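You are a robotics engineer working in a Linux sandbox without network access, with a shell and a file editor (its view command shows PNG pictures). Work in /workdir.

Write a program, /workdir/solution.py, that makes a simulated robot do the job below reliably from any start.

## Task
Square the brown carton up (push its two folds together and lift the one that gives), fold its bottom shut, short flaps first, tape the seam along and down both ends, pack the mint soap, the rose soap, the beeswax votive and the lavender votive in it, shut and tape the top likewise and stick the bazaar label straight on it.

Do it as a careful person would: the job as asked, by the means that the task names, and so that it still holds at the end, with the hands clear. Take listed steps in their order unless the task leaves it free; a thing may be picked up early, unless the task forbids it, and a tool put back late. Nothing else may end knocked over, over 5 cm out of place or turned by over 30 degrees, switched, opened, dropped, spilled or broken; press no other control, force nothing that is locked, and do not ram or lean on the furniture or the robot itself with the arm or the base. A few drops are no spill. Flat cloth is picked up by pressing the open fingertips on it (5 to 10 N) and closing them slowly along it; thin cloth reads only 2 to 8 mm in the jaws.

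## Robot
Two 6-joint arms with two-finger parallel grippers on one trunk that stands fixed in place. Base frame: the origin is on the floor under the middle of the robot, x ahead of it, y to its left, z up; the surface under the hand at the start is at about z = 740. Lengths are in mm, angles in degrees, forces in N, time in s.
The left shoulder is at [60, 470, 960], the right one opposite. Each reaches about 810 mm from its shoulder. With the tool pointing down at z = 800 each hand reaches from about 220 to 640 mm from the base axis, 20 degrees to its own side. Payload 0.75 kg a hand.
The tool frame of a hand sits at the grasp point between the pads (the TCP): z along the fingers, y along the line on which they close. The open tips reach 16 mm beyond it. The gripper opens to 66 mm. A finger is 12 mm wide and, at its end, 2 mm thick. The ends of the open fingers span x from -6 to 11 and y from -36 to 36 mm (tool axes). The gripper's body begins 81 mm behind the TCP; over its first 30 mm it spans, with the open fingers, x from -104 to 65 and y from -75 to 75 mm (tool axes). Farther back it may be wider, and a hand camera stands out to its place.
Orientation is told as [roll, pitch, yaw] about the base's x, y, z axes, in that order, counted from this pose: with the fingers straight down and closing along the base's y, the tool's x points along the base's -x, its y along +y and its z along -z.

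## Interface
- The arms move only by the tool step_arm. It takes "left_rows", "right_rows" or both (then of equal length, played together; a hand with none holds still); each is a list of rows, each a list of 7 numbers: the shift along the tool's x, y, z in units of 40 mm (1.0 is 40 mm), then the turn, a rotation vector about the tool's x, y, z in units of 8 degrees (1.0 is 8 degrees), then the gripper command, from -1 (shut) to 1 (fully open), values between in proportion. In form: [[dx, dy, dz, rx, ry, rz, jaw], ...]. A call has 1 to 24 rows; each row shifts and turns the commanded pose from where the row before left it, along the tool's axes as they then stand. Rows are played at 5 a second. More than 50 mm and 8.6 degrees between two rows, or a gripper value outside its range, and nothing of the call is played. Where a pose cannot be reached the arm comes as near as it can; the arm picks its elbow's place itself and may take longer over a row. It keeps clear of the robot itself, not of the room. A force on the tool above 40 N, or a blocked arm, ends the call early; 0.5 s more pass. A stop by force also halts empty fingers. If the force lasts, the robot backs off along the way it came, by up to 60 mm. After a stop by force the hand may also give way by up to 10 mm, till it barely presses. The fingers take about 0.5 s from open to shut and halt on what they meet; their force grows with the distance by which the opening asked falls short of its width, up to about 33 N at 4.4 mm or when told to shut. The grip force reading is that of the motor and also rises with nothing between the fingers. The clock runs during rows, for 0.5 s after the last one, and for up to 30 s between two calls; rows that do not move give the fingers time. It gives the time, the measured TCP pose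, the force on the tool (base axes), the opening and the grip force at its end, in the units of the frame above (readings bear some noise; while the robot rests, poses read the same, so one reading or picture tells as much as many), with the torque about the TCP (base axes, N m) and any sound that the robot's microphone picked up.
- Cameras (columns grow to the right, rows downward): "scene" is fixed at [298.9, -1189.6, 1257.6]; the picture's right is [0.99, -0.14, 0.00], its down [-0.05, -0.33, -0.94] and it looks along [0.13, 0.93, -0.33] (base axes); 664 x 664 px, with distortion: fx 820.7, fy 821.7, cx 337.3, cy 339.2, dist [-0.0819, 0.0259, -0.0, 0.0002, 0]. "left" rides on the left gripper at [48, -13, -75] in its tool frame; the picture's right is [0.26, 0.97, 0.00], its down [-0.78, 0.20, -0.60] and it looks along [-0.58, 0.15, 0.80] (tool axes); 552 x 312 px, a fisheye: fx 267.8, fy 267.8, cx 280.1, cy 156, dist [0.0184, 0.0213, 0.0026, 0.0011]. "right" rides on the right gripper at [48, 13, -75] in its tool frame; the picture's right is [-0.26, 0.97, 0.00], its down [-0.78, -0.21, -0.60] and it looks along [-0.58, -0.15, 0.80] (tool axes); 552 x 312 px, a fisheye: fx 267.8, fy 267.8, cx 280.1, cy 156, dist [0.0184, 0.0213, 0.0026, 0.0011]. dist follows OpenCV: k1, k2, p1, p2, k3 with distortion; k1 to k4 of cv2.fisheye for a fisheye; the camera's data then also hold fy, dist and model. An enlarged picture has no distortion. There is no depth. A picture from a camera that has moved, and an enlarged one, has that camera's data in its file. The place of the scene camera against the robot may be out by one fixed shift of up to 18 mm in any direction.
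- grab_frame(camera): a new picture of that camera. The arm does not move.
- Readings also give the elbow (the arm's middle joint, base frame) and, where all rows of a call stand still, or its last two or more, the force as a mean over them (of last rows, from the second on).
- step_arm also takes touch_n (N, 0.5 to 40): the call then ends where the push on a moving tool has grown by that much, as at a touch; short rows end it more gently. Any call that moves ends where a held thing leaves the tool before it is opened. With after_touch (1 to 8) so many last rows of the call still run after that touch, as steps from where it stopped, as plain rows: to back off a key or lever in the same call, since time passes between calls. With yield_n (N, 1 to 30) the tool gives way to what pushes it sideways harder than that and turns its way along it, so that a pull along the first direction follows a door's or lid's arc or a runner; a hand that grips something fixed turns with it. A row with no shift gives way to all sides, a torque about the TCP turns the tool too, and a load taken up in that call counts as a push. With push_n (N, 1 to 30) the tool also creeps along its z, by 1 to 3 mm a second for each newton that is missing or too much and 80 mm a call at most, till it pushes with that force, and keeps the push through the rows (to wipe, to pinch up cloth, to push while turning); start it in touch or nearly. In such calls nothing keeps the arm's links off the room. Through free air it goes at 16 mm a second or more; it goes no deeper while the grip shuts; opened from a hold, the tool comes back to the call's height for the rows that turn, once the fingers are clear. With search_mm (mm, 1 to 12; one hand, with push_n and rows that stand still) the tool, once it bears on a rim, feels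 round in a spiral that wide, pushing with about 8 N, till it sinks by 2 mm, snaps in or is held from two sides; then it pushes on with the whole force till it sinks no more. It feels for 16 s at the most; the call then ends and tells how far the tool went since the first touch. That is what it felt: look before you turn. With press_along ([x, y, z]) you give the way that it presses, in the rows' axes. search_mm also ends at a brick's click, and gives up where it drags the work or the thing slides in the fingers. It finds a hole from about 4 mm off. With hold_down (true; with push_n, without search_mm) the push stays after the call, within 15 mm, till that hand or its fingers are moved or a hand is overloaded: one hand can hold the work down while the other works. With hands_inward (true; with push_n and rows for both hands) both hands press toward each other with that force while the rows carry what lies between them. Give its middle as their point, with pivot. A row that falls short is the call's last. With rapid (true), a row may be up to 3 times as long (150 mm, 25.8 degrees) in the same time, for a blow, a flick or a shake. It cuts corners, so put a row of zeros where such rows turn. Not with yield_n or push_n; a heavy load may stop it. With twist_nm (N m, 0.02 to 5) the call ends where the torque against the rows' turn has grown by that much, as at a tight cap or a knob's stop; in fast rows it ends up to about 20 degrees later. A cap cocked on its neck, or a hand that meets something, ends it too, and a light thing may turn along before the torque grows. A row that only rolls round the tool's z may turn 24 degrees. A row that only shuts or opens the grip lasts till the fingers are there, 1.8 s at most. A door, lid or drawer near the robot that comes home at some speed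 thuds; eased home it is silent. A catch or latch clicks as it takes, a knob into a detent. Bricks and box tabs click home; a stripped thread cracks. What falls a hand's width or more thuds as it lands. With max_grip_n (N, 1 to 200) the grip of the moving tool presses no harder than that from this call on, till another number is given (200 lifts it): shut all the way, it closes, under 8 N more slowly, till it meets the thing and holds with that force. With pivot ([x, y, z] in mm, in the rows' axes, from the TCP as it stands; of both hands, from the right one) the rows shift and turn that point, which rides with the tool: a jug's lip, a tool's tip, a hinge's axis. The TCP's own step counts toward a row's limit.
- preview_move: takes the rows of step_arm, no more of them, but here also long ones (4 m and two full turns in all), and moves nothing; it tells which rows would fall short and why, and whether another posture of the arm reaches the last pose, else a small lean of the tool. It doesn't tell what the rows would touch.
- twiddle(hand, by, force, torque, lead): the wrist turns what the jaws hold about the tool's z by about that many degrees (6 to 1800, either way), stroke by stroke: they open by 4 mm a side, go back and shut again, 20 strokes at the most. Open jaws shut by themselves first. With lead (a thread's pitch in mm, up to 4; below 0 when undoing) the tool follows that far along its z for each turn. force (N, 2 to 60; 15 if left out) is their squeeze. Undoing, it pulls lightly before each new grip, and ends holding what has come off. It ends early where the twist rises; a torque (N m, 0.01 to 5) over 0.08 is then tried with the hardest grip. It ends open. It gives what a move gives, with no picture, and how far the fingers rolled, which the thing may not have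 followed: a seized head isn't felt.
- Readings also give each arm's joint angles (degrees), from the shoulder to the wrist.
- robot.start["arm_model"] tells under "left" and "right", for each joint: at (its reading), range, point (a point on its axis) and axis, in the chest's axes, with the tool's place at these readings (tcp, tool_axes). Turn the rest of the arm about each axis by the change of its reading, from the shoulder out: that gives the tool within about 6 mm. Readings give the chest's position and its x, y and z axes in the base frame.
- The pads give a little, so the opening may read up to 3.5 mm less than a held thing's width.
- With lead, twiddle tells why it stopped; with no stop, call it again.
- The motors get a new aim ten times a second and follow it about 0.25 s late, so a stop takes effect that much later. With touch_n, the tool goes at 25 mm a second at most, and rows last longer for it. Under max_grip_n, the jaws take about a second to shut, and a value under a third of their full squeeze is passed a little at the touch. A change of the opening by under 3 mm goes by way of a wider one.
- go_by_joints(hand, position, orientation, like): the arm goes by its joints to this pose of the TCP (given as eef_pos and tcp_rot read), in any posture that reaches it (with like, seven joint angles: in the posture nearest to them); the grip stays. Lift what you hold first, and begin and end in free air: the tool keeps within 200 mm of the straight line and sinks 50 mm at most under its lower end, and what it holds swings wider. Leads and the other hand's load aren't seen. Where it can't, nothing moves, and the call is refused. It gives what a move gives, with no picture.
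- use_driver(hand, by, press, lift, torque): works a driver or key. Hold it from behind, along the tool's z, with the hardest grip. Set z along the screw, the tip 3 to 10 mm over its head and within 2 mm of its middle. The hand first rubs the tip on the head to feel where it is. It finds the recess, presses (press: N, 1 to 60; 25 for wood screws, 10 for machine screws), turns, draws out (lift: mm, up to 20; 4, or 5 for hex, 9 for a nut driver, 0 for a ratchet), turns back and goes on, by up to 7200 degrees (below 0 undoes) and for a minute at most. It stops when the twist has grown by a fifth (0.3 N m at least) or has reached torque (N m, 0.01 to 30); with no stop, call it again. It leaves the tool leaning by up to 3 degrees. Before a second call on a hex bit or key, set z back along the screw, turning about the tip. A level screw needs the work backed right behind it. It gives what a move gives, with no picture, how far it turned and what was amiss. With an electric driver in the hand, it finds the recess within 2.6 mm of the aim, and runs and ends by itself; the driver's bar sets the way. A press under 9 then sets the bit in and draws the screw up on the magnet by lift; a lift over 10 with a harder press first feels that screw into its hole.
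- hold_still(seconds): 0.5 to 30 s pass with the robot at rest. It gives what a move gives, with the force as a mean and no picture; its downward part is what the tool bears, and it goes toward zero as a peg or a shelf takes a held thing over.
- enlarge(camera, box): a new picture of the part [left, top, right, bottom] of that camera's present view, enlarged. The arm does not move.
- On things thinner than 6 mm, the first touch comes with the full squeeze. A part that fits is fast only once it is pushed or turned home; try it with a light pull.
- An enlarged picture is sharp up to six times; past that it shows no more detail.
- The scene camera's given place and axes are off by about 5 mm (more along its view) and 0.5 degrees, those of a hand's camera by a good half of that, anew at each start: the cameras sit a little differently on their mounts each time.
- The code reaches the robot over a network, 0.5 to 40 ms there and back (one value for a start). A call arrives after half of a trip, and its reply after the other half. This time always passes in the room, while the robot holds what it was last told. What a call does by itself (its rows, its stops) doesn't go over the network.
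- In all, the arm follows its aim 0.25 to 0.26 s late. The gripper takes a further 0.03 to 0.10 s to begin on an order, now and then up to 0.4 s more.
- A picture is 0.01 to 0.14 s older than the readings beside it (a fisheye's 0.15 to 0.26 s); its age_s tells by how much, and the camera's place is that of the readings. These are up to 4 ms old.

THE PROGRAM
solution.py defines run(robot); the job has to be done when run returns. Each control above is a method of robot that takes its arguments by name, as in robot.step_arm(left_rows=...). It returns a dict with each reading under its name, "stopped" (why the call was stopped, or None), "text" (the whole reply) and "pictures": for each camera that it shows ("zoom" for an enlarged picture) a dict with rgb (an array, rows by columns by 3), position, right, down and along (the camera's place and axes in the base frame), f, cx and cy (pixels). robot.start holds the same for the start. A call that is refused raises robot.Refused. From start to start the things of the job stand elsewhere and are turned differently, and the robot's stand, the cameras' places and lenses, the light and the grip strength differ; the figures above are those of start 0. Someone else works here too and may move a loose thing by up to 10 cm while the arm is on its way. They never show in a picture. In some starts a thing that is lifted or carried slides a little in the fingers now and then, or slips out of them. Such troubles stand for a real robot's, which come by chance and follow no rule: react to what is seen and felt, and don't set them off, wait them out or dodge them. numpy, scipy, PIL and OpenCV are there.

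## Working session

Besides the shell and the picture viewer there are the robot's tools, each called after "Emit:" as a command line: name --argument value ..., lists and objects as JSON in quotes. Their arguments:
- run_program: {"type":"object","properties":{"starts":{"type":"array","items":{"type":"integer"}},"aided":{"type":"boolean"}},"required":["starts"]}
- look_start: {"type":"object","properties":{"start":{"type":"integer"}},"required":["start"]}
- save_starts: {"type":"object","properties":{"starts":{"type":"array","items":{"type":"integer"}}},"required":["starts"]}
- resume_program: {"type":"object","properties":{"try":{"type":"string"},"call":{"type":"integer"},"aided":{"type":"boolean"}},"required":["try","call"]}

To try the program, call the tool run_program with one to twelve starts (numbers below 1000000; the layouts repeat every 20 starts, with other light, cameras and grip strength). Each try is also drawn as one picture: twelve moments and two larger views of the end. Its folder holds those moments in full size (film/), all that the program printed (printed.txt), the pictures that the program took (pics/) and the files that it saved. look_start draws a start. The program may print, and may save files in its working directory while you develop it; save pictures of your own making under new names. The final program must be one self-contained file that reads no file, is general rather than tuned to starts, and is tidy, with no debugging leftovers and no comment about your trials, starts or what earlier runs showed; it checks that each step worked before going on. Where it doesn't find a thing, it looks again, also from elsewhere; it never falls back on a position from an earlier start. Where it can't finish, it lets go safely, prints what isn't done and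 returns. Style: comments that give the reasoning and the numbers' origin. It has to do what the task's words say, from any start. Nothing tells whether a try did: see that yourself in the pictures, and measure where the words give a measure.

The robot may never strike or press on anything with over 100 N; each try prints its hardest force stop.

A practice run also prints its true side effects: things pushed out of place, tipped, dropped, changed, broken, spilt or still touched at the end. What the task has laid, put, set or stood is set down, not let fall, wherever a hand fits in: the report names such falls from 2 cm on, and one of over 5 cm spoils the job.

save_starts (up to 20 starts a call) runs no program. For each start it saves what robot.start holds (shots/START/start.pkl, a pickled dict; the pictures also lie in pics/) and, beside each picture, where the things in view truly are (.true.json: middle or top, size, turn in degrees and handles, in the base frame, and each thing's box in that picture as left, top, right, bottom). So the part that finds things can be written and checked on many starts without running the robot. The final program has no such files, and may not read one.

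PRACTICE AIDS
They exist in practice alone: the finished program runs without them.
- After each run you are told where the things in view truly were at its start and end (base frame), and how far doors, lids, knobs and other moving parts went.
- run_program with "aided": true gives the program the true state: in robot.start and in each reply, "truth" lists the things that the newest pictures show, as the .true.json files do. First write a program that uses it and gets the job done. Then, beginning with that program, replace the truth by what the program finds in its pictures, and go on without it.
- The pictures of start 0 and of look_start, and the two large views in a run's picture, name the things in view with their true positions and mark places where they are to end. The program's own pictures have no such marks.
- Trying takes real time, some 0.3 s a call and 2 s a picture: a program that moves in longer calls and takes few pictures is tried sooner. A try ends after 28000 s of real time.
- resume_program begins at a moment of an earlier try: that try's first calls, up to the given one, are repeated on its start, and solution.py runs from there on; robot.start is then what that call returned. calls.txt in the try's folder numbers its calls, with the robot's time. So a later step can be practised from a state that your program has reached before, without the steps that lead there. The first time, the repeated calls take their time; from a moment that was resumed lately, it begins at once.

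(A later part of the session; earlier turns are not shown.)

```bash
cd /workdir; cp -r fin fin_093; wc -l fin/*
```

```text
   161 fin/01kin.py
    98 fin/02room.py
   276 fin/03see.py
   301 fin/04arm.py
   185 fin/05things.py
   208 fin/06find.py
   220 fin/07goods.py
   274 fin/08open.py
   221 fin/09flaps.py
   264 fin/10tape.py
    94 fin/11pack.py
   128 fin/12label.py
    85 fin/13job.py
  2515 total
```

```bash
cd /workdir; cat fin/05things.py fin/06find.py fin/07goods.py
```

```text
# ---------------------------------------------------------------- the things, as measured in pictures

LONG, WIDE, FLAP, BOARD = 220.0, 150.0, 75.0, 3.4      # the carton's inside, its flaps' length, its board
HINGES = 47.3, 50.7      # from the middle of a wall to the creases of a short and of a long flap
FLOOR = 2 * BOARD      # the upright carton's floor over the table


class Carton:
    """The carton as a tube with x along its long walls and z toward the end that is being worked.

    Sides 0 and 2 face +x and -x and have the short flaps. skew is the angle between the walls;
    folds are the angles of that end's flaps, inward from straight, and then those of the far end's.
    """

    def __init__(self, p, R, skew=90.0, folds=(0,) * 8):
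        self.p, self.R, self.skew, self.folds = p, R, skew, vec(*folds)

    @classmethod
    def lying(cls, x, y, yaw, skew):
        """On a long wall, whose left crease is at x, y, with the bottom flaps toward the robot."""
        u = heading(yaw)
        middle = vec(x, y, TABLE_Z + BOARD) + u * LONG / 2 + (u * cosd(skew) + Z * sind(skew)) * WIDE / 2
        return cls(middle, np.column_stack([u, Z, np.cross(u, Z)]), skew)

    @classmethod
    def standing(cls, x, y, yaw, skew, *folds):
        """On the edges of its far flaps while those are open, else on its shut bottom."""
        rise = BOARD / 2 if folds[5] > 45 else FLAP * cosd(folds[5])
        return cls(vec(x, y, TABLE_Z + rise + HINGES[1]), turn(Z, yaw), skew, folds)

    @property
    def yaw(self):
        return azimuth(self.R[:, 0])

    @property
    def stands(self):
        return self.R[2, 2] > 0.9

    @property
    def shut(self):
        """Left alone, the long flaps spring back to about 45; under tape they may seem to stand as high as 70."""
        return bool(min(self.folds[[1, 3]]) > 64)

    def out(self, k):
        return self.R @ heading(90 * k + (0 if k % 2 else self.skew - 90))

    def wall(self, k):
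        to_wall = heading(self.skew) * WIDE if k % 2 else X * LONG
        return self.p + self.R @ to_wall / 2 * (1 if k < 2 else -1) + self.out(k) * BOARD / 2

    def hinge(self, k):
        return self.wall(k) + self.R[:, 2] * HINGES[k % 2]

    def by_hinge(self, k, inward, up, along=0.0):
        """A point by a standing carton's crease; along is counterclockwise, seen from above."""
        return self.hinge(k) - self.out(k) * inward + Z * up + np.cross(Z, self.out(k)) * along

    def on_flap(self, k, fold, r, along=0.0):
        return self.by_hinge(k, r * sind(fold), r * cosd(fold), along)

    @property
    def top(self):
        """The middle of the seam, once the flaps are shut."""
        return self.p + Z * (HINGES[1] + BOARD / 2)

    def sides(self):
        """Each side's wall, its flap at the worked end and its far flap."""
        sides = []
        for k in range(4):
            R = np.column_stack([self.out(k), np.cross(self.R[:, 2], self.out(k)), self.R[:, 2]])
            width = LONG if k % 2 else WIDE
            sides.append([Box(self.wall(k), R, vec(BOARD / 2, width / 2 + 1, HINGES[k % 2]))])
            for end, fold in ((1, self.folds[k]), (-1, self.folds[k + 4])):
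                axes = R @ turn(Y, -end * fold)
                middle = self.wall(k) + (R[:, 2] * HINGES[k % 2] + axes[:, 2] * FLAP / 2) * end
                sides[-1].append(Box(middle, axes, vec(BOARD, width - 3, FLAP) / 2))
        return sides

    def boxes(self):
        return [box for side in self.sides() for box in side]


# A loose thing: its coloured parts, the boxes that it fills, the turn after which it looks the same,
# and the azimuths of the sides on which it can stand if it falls.
Kind = namedtuple("Kind", "parts solid period sides", defaults=((),))


def soap(colour):
    """70 long, 46 wide and 26 high, with a paper band round its middle."""
    ends = [block((0, y, 753), 0, (44, 20, 25)) for y in (-24.5, 24.5)]
    return Kind([(colour, ends, [block((0, 0, 753), 0, (47, 28, 27))])], [block((0, 0, 753), 0, (46, 70, 26))], 180, (0, 90))


def votive(colour):
    """48 across and 36 high, with a paper band below its top 10."""
    top, band = block((0, 0, 771), 0, (48, 48, 10), True), block((0, 0, 753), 0, (48, 48, 25), True)
    return Kind([(colour, [top], [band])], [block((0, 0, 758), 0, (48, 48, 36), True)], 0, (0,))


def tape_gun():
    """On its side; x runs along the handle to the roller."""
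    handle, roll = block((-90.7, -17.3, 769), 0, (125.5, 22, 34)), block((36, 9, 768), 0, (107, 107, 50), True)
    nose = block((105, -35, 769), 0, (97, 55, 58))
    return Kind([("red", [handle], [roll, block((-15, -17, 760), 0, (30, 40, 50))]), ("tape", [roll], [handle, nose])],
                [block((36, 9, 769), 0, (110, 110, 58), True), handle, nose], 360, (110, -97))


def feeder():
    """x runs along the label, which stands out over the feeder's near edge."""
    label, case = block((0, 0, 815), 0, (114, 76, 0.6)), block((26, 0, 777), 0, (118, 120, 74))
    return Kind([("white", [label], []), ("black", [case], [label])], [label, case], 360)


FLAT = Carton.lying(-185, 0, 0, 2.0).boxes()      # the folded board keeps its walls 2 degrees apart
GOODS = {"beeswax votive": votive("yellow"), "lavender votive": votive("violet"),
         "mint soap": soap("green"), "rose soap": soap("pink")}
KINDS = {"flat carton": Kind([("card", FLAT, [])], FLAT, 180), "tape gun": tape_gun(), "label": feeder(), **GOODS}


def is_soap(name):
    return "soap" in name


def half_height(box):
    return box.half[0] if box.round and abs(box.R[2, 2]) < 0.5 else np.abs(box.R[2]) @ box.half


def tipped(kind, side):
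    """A kind as it stands on that side, with its top facing along x."""
    R = turn(Y, 90) @ turn(Z, -side)
    solid = moved(kind.solid, NIL, R)
    p = vec(-solid[0].p[0], 0, TABLE_Z - min(box.p[2] - half_height(box) for box in solid))
    return Kind([(colour, moved(boxes, p, R), moved(screens, p, R)) for colour, boxes, screens in kind.parts], moved(solid, p, np.eye(3)), 360)


def at_place(boxes, place):
    """Boxes given about the origin, moved to a place: x, y, yaw and, unless it is on the table, a rise."""
    return moved(boxes, level(place, sum(place[3:])), turn(Z, place[2]))


def seen_parts(views, places, names, walls=()):
    """The named things' coloured parts in each view, with whatever may hide them, as fit takes them."""
    solids = {name: at_place(KINDS[name].solid, place) for name, place in places.items() if name != "flat carton"}
    parts = [(colour, at_place(boxes, places[name]), at_place(screens, places[name]) + list(walls)
              + [box for other in solids if other != name for box in solids[other]])
             for name in names for colour, boxes, screens in KINDS[name].parts]
    return [(view, *part) for view in views for part in parts]


def seek(views, name, near=None):
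    """(score, place) of a thing by the maps of the table; yaws are told as they lie ahead of the robot."""
    kind = KINDS[name]
    first = -180 if name == "flat carton" else -90      # the carton's x points to the robot's right
    score, *place = search(views, kind.parts, range(first, first + max(kind.period, 1), 10), near)
    return score, vec(*place)


# How far an arm's joints, shoulder, camera and camera tilt may well be off.
ERROR_SPREAD = [1.5, 0.7, 0.7, 3, 2, 3] + [4] * 3 + [2.5] * 3 + [0.4] * 3


def calibrate(views, places, errors, reaches):
    """Both arms' errors and the things' places, such that all views agree."""
    def unpack(x):
        return (dict(zip(places, x[30:].reshape(-1, 3))),
                dict(zip(SIDE, map(Errors.of, x[:30].reshape(2, -1)))))

    def model(x):
        places, errors = unpack(x)
        return seen_parts([view.corrected(errors[view.hand]) for view in views], places, places)

    found = fit(model, np.r_[np.zeros(30), *places.values()], ERROR_SPREAD * 2 + [25, 25, 12] * len(places), reaches,
                np.r_[*errors["left"], *errors["right"], *places.values()])
    return *unpack(found.x), found.share


def table_edges(views):
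    """The x of the table's near edge and the y of its left one: where its grey sets in most steeply."""
    match, seen = chart(views, "table", TABLE_Z)
    xs, ys = CELLS[:, 0, 0], CELLS[0, :, 1]
    rise = cv2.blur(np.diff(match, axis=0) * seen[1:] * seen[:-1], (1, 3))[:, np.abs(ys + 220) < 350].mean(1)
    fall = cv2.blur(-np.diff(match, axis=1) * seen[:, 1:] * seen[:, :-1], (3, 1))[np.abs(xs - 500) < 150].mean(0)
    return xs[np.argmax(rise * (xs[1:] < 400))] + CELL / 2, ys[np.argmax(fall * (ys[1:] > 50))] + CELL / 2


# ---------------------------------------------------------------- finding things

# Looks at the table as (x, y, azimuth, lean, roll). Each arm's set turns every joint widely, to show its error.
SURVEY = {"left": [(470, 60, -100, 75, 180), (440, -100, -60, 30, 90), (470, 60, -80, 45, -90),
                   (450, -300, -80, 45, -90), (470, 60, 0, 60, 180), (470, 60, 60, 30, 90)],
          "right": [(450, -300, 60, 75, 180), (450, -300, 120, 15, 0), (470, 60, 140, 45, 90),
                    (440, -100, 80, 45, 90), (450, -300, 0, 45, 180), (450, -300, -100, 30, -90)]}
PARK = {"left": Row(vec(320, 240, 1090), aim(-70, 22)), "right": Row(vec(310, -450, 1050), aim(40, 8))}
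# Where to look for a thing that is not where it was.
SWEEP = [("left", 420, 100), ("right", 450, -200), ("right", 520, -500), ("left", 580, 100), ("right", 600, -150)]


def camera_axis(hand):
    return vec(-0.58, 0.15 * SIDE[hand], 0.8)


def looking(hand, target, R, distance):
    """The pose in which a hand's camera has the target in the middle of its picture."""
    return Row(target - R @ (vec(48, -13 * SIDE[hand], -75) + camera_axis(hand) * distance), R, OPEN)


def sound(found):
    """Whether a fit may be trusted: a right one has 55 to 100 % of its outline on edges, a wrong one under 35."""
    return found.share > 0.45 and found.count >= 12


class Finder(Body):
    """Knows where the loose things and the carton are, and keeps the room up to date with them."""

    def __init__(self, robot):
        super().__init__(robot)
        self.places, self.carton, self.edges = {}, None, None
        # The leaflet stands beyond the things, 700 or more ahead, and leans back by over 20 degrees.
        self.room["leaflet"] = moved([block((200, 0, 200), 0, (400, 600, 500))], vec(695, 0, TABLE_Z), turn(Y, 20))

    @property
    def spot(self):
        """Where both hands reach all round the carton, and far enough on the table to press on it."""
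        return vec(max(400, self.edges[0] + 85), -195, 0)

    def parked(self, hand):
        return norm(self.arms[hand].p - PARK[hand].p) < 1

    def park(self, *hands):
        for hand in hands:
            if not self.parked(hand) and not self.arms[hand].busy:
                self.go(hand, PARK[hand])
                if self.arms[hand].jaw < OPEN:      # shut fingers fill half of the camera's picture
                    self.move(hand, Row(jaw=OPEN))

    def note(self, name, place):
        self.places[name] = place
        self.room[name] = at_place(KINDS[name].solid, place)

    def forget(self, name):
        del self.places[name], self.room[name]

    def note_carton(self, carton):
        self.carton = carton
        for k, (wall, flap, far_flap) in enumerate(carton.sides()):
            self.room[f"carton wall {k}"], self.room[f"carton flap {k}"] = [wall, far_flap], [flap]

    def survey(self):
        """Looks over the table from many postures, which finds the things and the arms' errors together."""
        self.room["unknown"] = [block((600, 0, 780), 0, (800, 1400, 80))]
        views = [self.look(hand) for hand in SIDE]
        self.park(*SIDE)
        for hand, looks in SURVEY.items():
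            views.append(self.look(hand))
            for x, y, *way in looks:
                self.go(hand, looking(hand, vec(x, y, TABLE_Z), aim(*way), 350))
                views.append(self.look(hand))
            self.park(hand)
        errors = {hand: arm.errors for hand, arm in self.arms.items()}
        # The big and the brightly coloured things show even in the blurred maps of the raw readings.
        for names, reaches in ((["flat carton", *GOODS], (36, 24, 16, 10)), (KINDS, (10, 6, 4, 3))):
            places, errors, share = calibrate(views, {name: seek(views, name)[1] for name in names}, errors, reaches)
            views = [view.corrected(errors[view.hand]) for view in views]
        if share < 0.6:
            raise Trouble("the pictures of the table do not agree with each other")
        for hand, arm in self.arms.items():
            arm.correct(errors[hand])
            arm.restart(*arm.sent)
        self.edges = table_edges(views)
        for name, place in places.items():
            self.note(name, place)
        for name in places:
            self.find(name, views)
        del self.room["unknown"]

    def look_at(self, hand, target, distance=330.0, toward=None, slant=0.0):
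        """A new view of a point, about slant from straight down and, if given, toward an azimuth."""
        options = []
        for az, lean, roll in product(range(-180, 180, 20), (0, 20, 40, 60), (0, 90, -90, 180)):
            R = aim(az, lean, roll)
            sight = R @ camera_axis(hand)
            wanted = aim(azimuth(sight) if toward is None else toward, slant)[:, 2]
            options.append(([looking(hand, target, R, distance)], -norm(sight - wanted) * 40))
        plan = self.choose(hand, options, OPEN, enough=30, other=self.other(hand))
        if plan is None:
            raise Trouble(f"the {hand} hand cannot look at {np.round(target)}")
        self.go(hand, plan.way[0], plan.qs[0])
        return self.look(hand)

    def refit(self, name, views):
        """Seeks a thing in these views: where it was, then near there, then anywhere."""
        walls = self.carton.boxes() if self.carton else []
        was = self.places[name]

        def model(place):
            return seen_parts(views, {**self.places, name: place}, [name], walls)

        def fitted(guess):
            return fit(model, guess, (20, 20, 15), (16, 10, 6, 4, 3))

        for near in (False, was, None):
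            found = fitted(was if near is False else seek(views, name, near)[1])
            for shift in (49, -49) * is_soap(name):      # its two ends are that far apart, and one may pass for the other
                other = found.x + heading(found.x[2] + 90) * shift
                if colour_shown(model(other)) > colour_shown(model(found.x)) + 1:
                    found = fitted(other)
            if sound(found) and max(found.doubt[:2]) < 3:
                self.note(name, found.x)
                return True
        return False

    def sweep(self, name):
        """One view after another in which a thing may show, beginning with where it was."""
        was = self.places[name]
        for hand, x, y in [("left" if was[1] > 0 else "right", *was[:2])] + SWEEP:
            hand = "right" if self.left.busy else hand
< truncated lines 319-362 >
... guess in guesses]
        for distance, az in product((45, 90), range(0, 360, 60)):
            if max(each.share for each in found) < 0.68:
                found.append(fitted(np.r_[guesses[0][:2] + heading(az)[:2] * distance, guesses[0][2:]]))
        best = max(found, key=lambda each: each.share).x
        found += [fitted(np.r_[best[:3], guess[3:]]) for guess, each in zip(guesses, found) if norm(each.x[:3] - best[:3]) > 4]
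        # A flap seen edge on fits the outlines at a wrong fold too; the faces' brightness tells the two apart.
        centre = make(*best).top
        return max(found, key=lambda each: each.share - 3.5 * sum(mottle(view, make(*each.x).boxes(), centre) for view in views))

    def see_tube(self, make, guesses, spread, looks):
        """Takes one look after another till the carton fits; tells whether it does.

        A look is (hand, toward, slant), or just (hand,) for one from where that hand is.
        """
        views = [self.look("left")] if self.parked("left") else []
        for (hand, *way), least in zip(looks, (0.68, 0.63, 0.56)):      # a share that stays low is a matter of the light
            views.append(self.look_at(hand, self.carton.p + Z * 40, 340, *way) if way else self.look(hand))
            found = self.fit_carton(views[-2:], make, guesses, spread)
            if found.share > least and found.count > 60 and max(found.doubt[:2]) < 2:
                self.note_carton(make(*found.x))
                return True
        return False

    def see_carton(self, *changes, looks=(("right", 40, 25), ("right", 80, 45), ("right", 0, 35))):
        """Finds the standing carton anew. Each change, as {side: fold}, is one way that its flaps may stand now."""
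        c = self.carton
        guesses = [np.r_[c.p[:2], c.yaw % 360, c.skew, [change.get(k, c.folds[k]) for k in range(8)]] for change in changes or [{}]]
        sway = 0.1 if c.folds[5] > 45 else 5      # it sways on its long far flaps while they are open
        if not self.see_tube(Carton.standing, guesses, (20, 20, 8, 5, 15, 15, 15, 15, 0.1, sway, 0.1, sway), looks):
            raise Trouble("the carton is not seen standing")
        return self.carton


# ---------------------------------------------------------------- moving the goods

SEAM = 133.0      # the seam's azimuth at which the right wrist gets the gun over both ends of the carton
PACKING_LEANS = 26, 30      # steeper, the hand does not reach the carton's floor; flatter, it meets the rim
HANDOVER = vec(335, 65, TABLE_Z)      # beside the carton, where both hands reach well
SCATTER = (0, -8, 7), (8, 0, -7), (0, 8, -7), (-8, 0, 7)      # how far off in x, y and yaw a good may land
# The hand's lean forward and sideways, its azimuth against the thing's yaw, and how far past the middle it grips.
Grip = namedtuple("Grip", "lean side turn beyond")
ALL_LEANS = range(0, 65, 8)


def holding(name, place, grip, rise=0.0):
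    """The tool's pose as it grips a good at a place: across a soap's width, or round a votive's upper half."""
    between = turn(Z, place[2] + grip.turn) @ turn(X, grip.side)      # the plane midway between the pads
    middle = level(place, TABLE_Z + (13 if is_soap(name) else 18) + rise)
    return Row(middle + between @ vec(grip.beyond, 0, 11.5), between @ aim(0, grip.lean))


def backed(row, back, up, jaw=None):
    """A pose behind and over a grip, from which neither pad sweeps across the thing."""
    return Row(row.p - row.R[:, 2] * back + unit(Z - row.R[:, 1] * row.R[2, 1]) * up, row.R, jaw)


def squared(name, grip):
    """How a good comes to sit in a grip: held aslant, it turns square to the pads."""
    return grip._replace(side=0, turn=90 * np.sign(grip.turn) if is_soap(name) else grip.turn)


def footprint(boxes):
    """Points round the edges of boxes, seen from above."""
    ring = np.array([a + (b - a) * t for a, b in zip(SQUARE, np.roll(SQUARE, -1, 0)) for t in np.arange(0, 1, 0.1)])
    return np.vstack([box.p + (np.clip(ring / norm(ring)[:, None] if box.round else ring, -1, 1) * box.half[:2]) @ box.R.T[:2]
                      for box in boxes])


def apart(points, boxes):
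    """The least level distance from each of the points to the upright boxes."""
    return np.min([box_gaps(box._replace(half=box.half + Z * 1000), points) for box in boxes], 0)


class Mover(Finder):
    """Picks the goods up and sets them down."""

    def __init__(self, robot):
        super().__init__(robot)
        self.held = None      # the good in the fingers, with its hand and its grip
        self.last_gripped = None

    def push_over(self, name, kind, place):
        """A fingertip pushes a thing that stands on its edge till it falls back on its base."""
        box, plans = at_place(kind.solid, place)[0], []
        self.room[name] = at_place(kind.solid, place)
        for hand in (hand for hand, arm in self.arms.items() if not arm.busy):
            options = []
            for sense, az, lean in product((1, -1)[:1 + is_soap(name)], range(0, 360, 30), (10, 30, 50)):
                top, out = box.p + Z * (half_height(box) - 9), heading(place[2]) * sense
                R = aim(az, lean)
                if R[:, 2] @ out < 0.1:      # else the finger's flank would meet the top
                    marks = (20, 50), (20, 0), (-2 * box.half[2] - 8, 0), (-2 * box.half[2], 60)
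                    options.append(([tip_row(top + out * (box.half[2] + far) + Z * up, R, SHUT) for far, up in marks], -10 * R[:, 2] @ out))
            plans.append(self.choose(hand, options, SHUT, (name,)))
        plan = max((plan for plan in plans if plan and plan.gap > 0), key=lambda plan: plan.worth, default=None)
        self.park(*SIDE)
        way = self.begin(plan, f"push the {name} over")
        self.move(plan.hand, *way[1:], speed=40)

    def recover(self, name):
        """Finds a thing that may have slipped from the fingers, and makes it lie as it did."""
        for _ in range(4):
            kind, place = self.see_fallen(name)
            c = self.carton
            if name in GOODS and c and c.stands and np.all(np.abs((level(place, 0) - c.p) @ c.R)[:2] < (LONG / 2, WIDE / 2)):
                return self.note(name, np.r_[place, FLOOR])
            self.note(name, place)
            if kind is KINDS[name]:
                return None
            self.push_over(name, kind, place)
        raise Trouble(f"the {name} stays on its edge")

    def grip_plan(self, hand, name, leans, place=None, jaw=OPEN, sides=(0,), skews=(0,), shifts=(0,), least=3):
        """(plan, grip) for taking a good with that hand, or (None, None) if the hand has less room than least."""
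        options = {}
        turns = product((90, -90), skews, shifts) if is_soap(name) else product(range(-180, 180, 15), (0,), (0,))
        for lean, side, (az, skew, shift) in product(leans, sides, turns):
            grip = Grip(lean, side, az + skew, shift)
            row = holding(name, self.places[name] if place is None else place, grip)
            # Leaning sideways, the upper finger barely gets past the top edge: of a soap at 20, of a votive at 30.
            merit = -abs(lean - 26) / 6 - side ** 2 / (25 if is_soap(name) else 90) - abs(skew) / 4 - abs(shift) / 8
            if norm(row.p - row.R[:, 2] * HAND - shoulder(hand)) < UPPER + FORE and merit > -20:
                options[grip] = [backed(row, 35, 40, jaw), row, Row(row.p + Z * 60, row.R)], merit
        plan = self.choose(hand, options.values(), jaw, (name,), 12)
        if plan is None or plan.gap < least or plan.worth < -25:
            return None, None
        return plan, next(grip for grip, (way, _) in options.items() if way is plan.way)

    def grip_plans(self, name):
        """The hands' ways to take a good, best first: plain ones, and then those that get by other things or reach far."""
        narrow = dict(leans=ALL_LEANS, jaw=59, shifts=(0, -16, 16), least=-4)
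        slanted = dict(leans=ALL_LEANS, sides=range(-30, 31, 10), skews=range(-24, 25, 12), shifts=(0, -10), least=-4)
        for kinds in ([dict(leans=(15, 28, 40))], [narrow, slanted]):
            found = [pair for hand, kind in product(SIDE, kinds) if (pair := self.grip_plan(hand, name, **kind))[0]]
            yield from sorted(found, key=lambda pair: -pair[0].worth)

    def take(self, name, plan, grip):
        """Grips a good and lifts it. Tells whether it is held; if not, its place is known anew."""
        hand, arm, was = plan.hand, self.arms[plan.hand], self.places[name]
        self.park(*set(SIDE) - {hand})
        above = self.begin(plan, f"grip the {name}")[0]
        if self.find(name, [self.look(hand)]) > 15:
            return False
        if norm(arm.p - above.p) > 1:      # it was not to be seen from there
            self.park(*set(SIDE) - {hand})
            self.begin(plan, f"grip the {name}")
        row = holding(name, self.places[name] if is_soap(name) else level(self.places[name], was[2]), grip)
        self.move(hand, backed(row, 20, 18), speed=80)
        if grip.side:      # the open jaws have only 4 mm to spare
            self.settle(hand)
        if not self.move(hand, row, speed=80, may_stop=True):
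            self.last_gripped = name
            self.move(hand, Row(jaw=SHUT), STAY, STAY, max_grip_n=20)      # soap and wax are soft
            arm.load = np.array([[*(row.R.T @ (level(self.places[name], TABLE_Z + 15) - row.p)), 42 if is_soap(name) else 31]])
            # The goods are 46 and 48 across: less as the pads give, more if held aslant.
            if 40 < arm.opening < 58 and not self.move(hand, Row(row.p + Z * 60), speed=100, may_stop=True):
                self.forget(name)
                self.held = name, hand, grip
                return True
        self.release(hand, OPEN)
        self.move(hand, Row(above.p))
        self.recover(name)
        return False

    def release(self, hand, jaw):
        self.move(hand, Row(jaw=min(jaw, OPEN)), STAY, STAY, max_grip_n=200)      # a limited grip would stay slow
        self.arms[hand].load, self.held = NO_LOAD, None

    def put(self, name, plan):
        """Sets the held good down at the end of the plan's way and draws the hand back along it."""
        arm = self.arms[plan.hand]
        *over, down = self.begin(plan, f"set the {name} down")
        self.move(plan.hand, *over[1:], Row(down.p + Z * 8), speed=80)
        self.feel(plan.hand, -Z, 24, lag=2)
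        self.release(plan.hand, arm.opening + 11)
        self.move(plan.hand, *over[::-1], speed=90)

    def put_aside(self):
        """Sets the held good on a free spot; one that has slipped out is noted as being below the hand."""
        name, hand, grip = self.held
        arm = self.arms[hand]
        place = level(arm.at, 0)
        if arm.opening > 40:
            plan, place = self.setting_plan(hand, name, squared(name, grip), [block(self.spot, SEAM, (LONG, WIDE, 1))], False)
            self.put(name, plan)
        else:
            self.release(hand, OPEN)
        self.note(name, place)

    def free_spots(self, hand, name, kept_free):
        """Places on the table in that hand's reach, best first: those with room, near where the hands pass things."""
        spots = (CELLS + Z * TABLE_Z)[::4, ::4].reshape(-1, 3)
        things = [box for other, boxes in self.room.items() for box in boxes if other not in ("table", name)]
        things += at_place([block((-150, -17, TABLE_Z), 0, (200, 120, 1))], self.places["tape gun"])      # the hand's room
        room = np.minimum(apart(spots, things) - 45, apart(spots, kept_free) - 30)
        good = ((room > 0) & (norm((spots - shoulder(hand))[:, :2]) < 630)
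                & (spots[:, 0] > self.edges[0] + 42) & (spots[:, 1] < self.edges[1] - 42))
        return spots[good][np.argsort((norm(spots - HANDOVER) / 6 - np.minimum(room, 30))[good])]

    def setting_plan(self, hand, name, grip, kept_free, for_packing):
        """(plan, place) for setting a good down outside those boxes, or (None, None)."""
        for spot in self.free_spots(hand, name, kept_free)[:60]:
            options = []
            for az in range(-180, 180, 15):
                place = vec(*spot[:2], az - grip.turn)
                askew = abs(wrap(az - 60, 180)) * is_soap(name)      # from the way the right hand points there
                if apart(footprint(at_place(GOODS[name].solid, place)), kept_free).min() > 3:
                    options.append(([holding(name, place, grip, 60), holding(name, place, grip)], -askew / 4, place))
            plan = self.choose(hand, [option[:2] for option in options], 58, (name,), 10)
            if plan and plan.gap > 4:
                place = next(place for way, _, place in options if way is plan.way)
                if not for_packing or all(self.grip_plan("right", name, PACKING_LEANS, place + off)[0] for off in SCATTER):
                    return plan, place
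        return None, None

    def moving_plans(self, name, kept_free, for_packing):
        for plan, grip in self.grip_plans(name):
            setting, place = self.setting_plan(plan.hand, name, squared(name, grip), kept_free, for_packing)
            if setting:
                return plan, grip, setting, place
        return None

    def relocate(self, name, kept_free, for_packing=False):
        """Sets a good down outside those boxes, and if so asked where the right hand can take it for packing."""
        for _ in range(4):
            plans = self.moving_plans(name, kept_free, for_packing)
            if plans is None:
                return False
            plan, grip, setting, place = plans
            if self.take(name, plan, grip):
                self.put(name, setting)
                self.note(name, place)
                self.find(name, [self.look(plan.hand)])
                return True
        raise Trouble(f"the {name} could not be taken")

    def clear_away(self, name, kept_free, for_packing=False):
        """Relocates a good; where the hands find no room for that, its neighbours go first."""
        others = [other for other in GOODS if other != name and len(self.places[other]) == 3]
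        others.sort(key=lambda other: norm((self.places[other] - self.places[name])[:2]))
        while not self.relocate(name, kept_free, for_packing):
            if not others:
                raise Trouble(f"no way is found to move the {name}")
            wanted = [block(self.places[name], 0, (150, 150, 1), True)] + [block(HANDOVER, 0, (110, 110, 1), True)] * for_packing
            self.relocate(others.pop(0), kept_free + wanted)

    def in_the_way(self, boxes, plans=()):
        """The goods that stand in those boxes or would be brushed by a hand that follows one of the plans."""
        gaps = [self.room.gaps(plan.hand, plan.qs, self.arms[plan.hand].balls(SHUT)) for plan in plans]
        return [name for name in GOODS if name in self.places
                and (apart(footprint(self.room[name]), boxes).min() < 0 or any(each[name].min() < 3 for each in gaps))]
```

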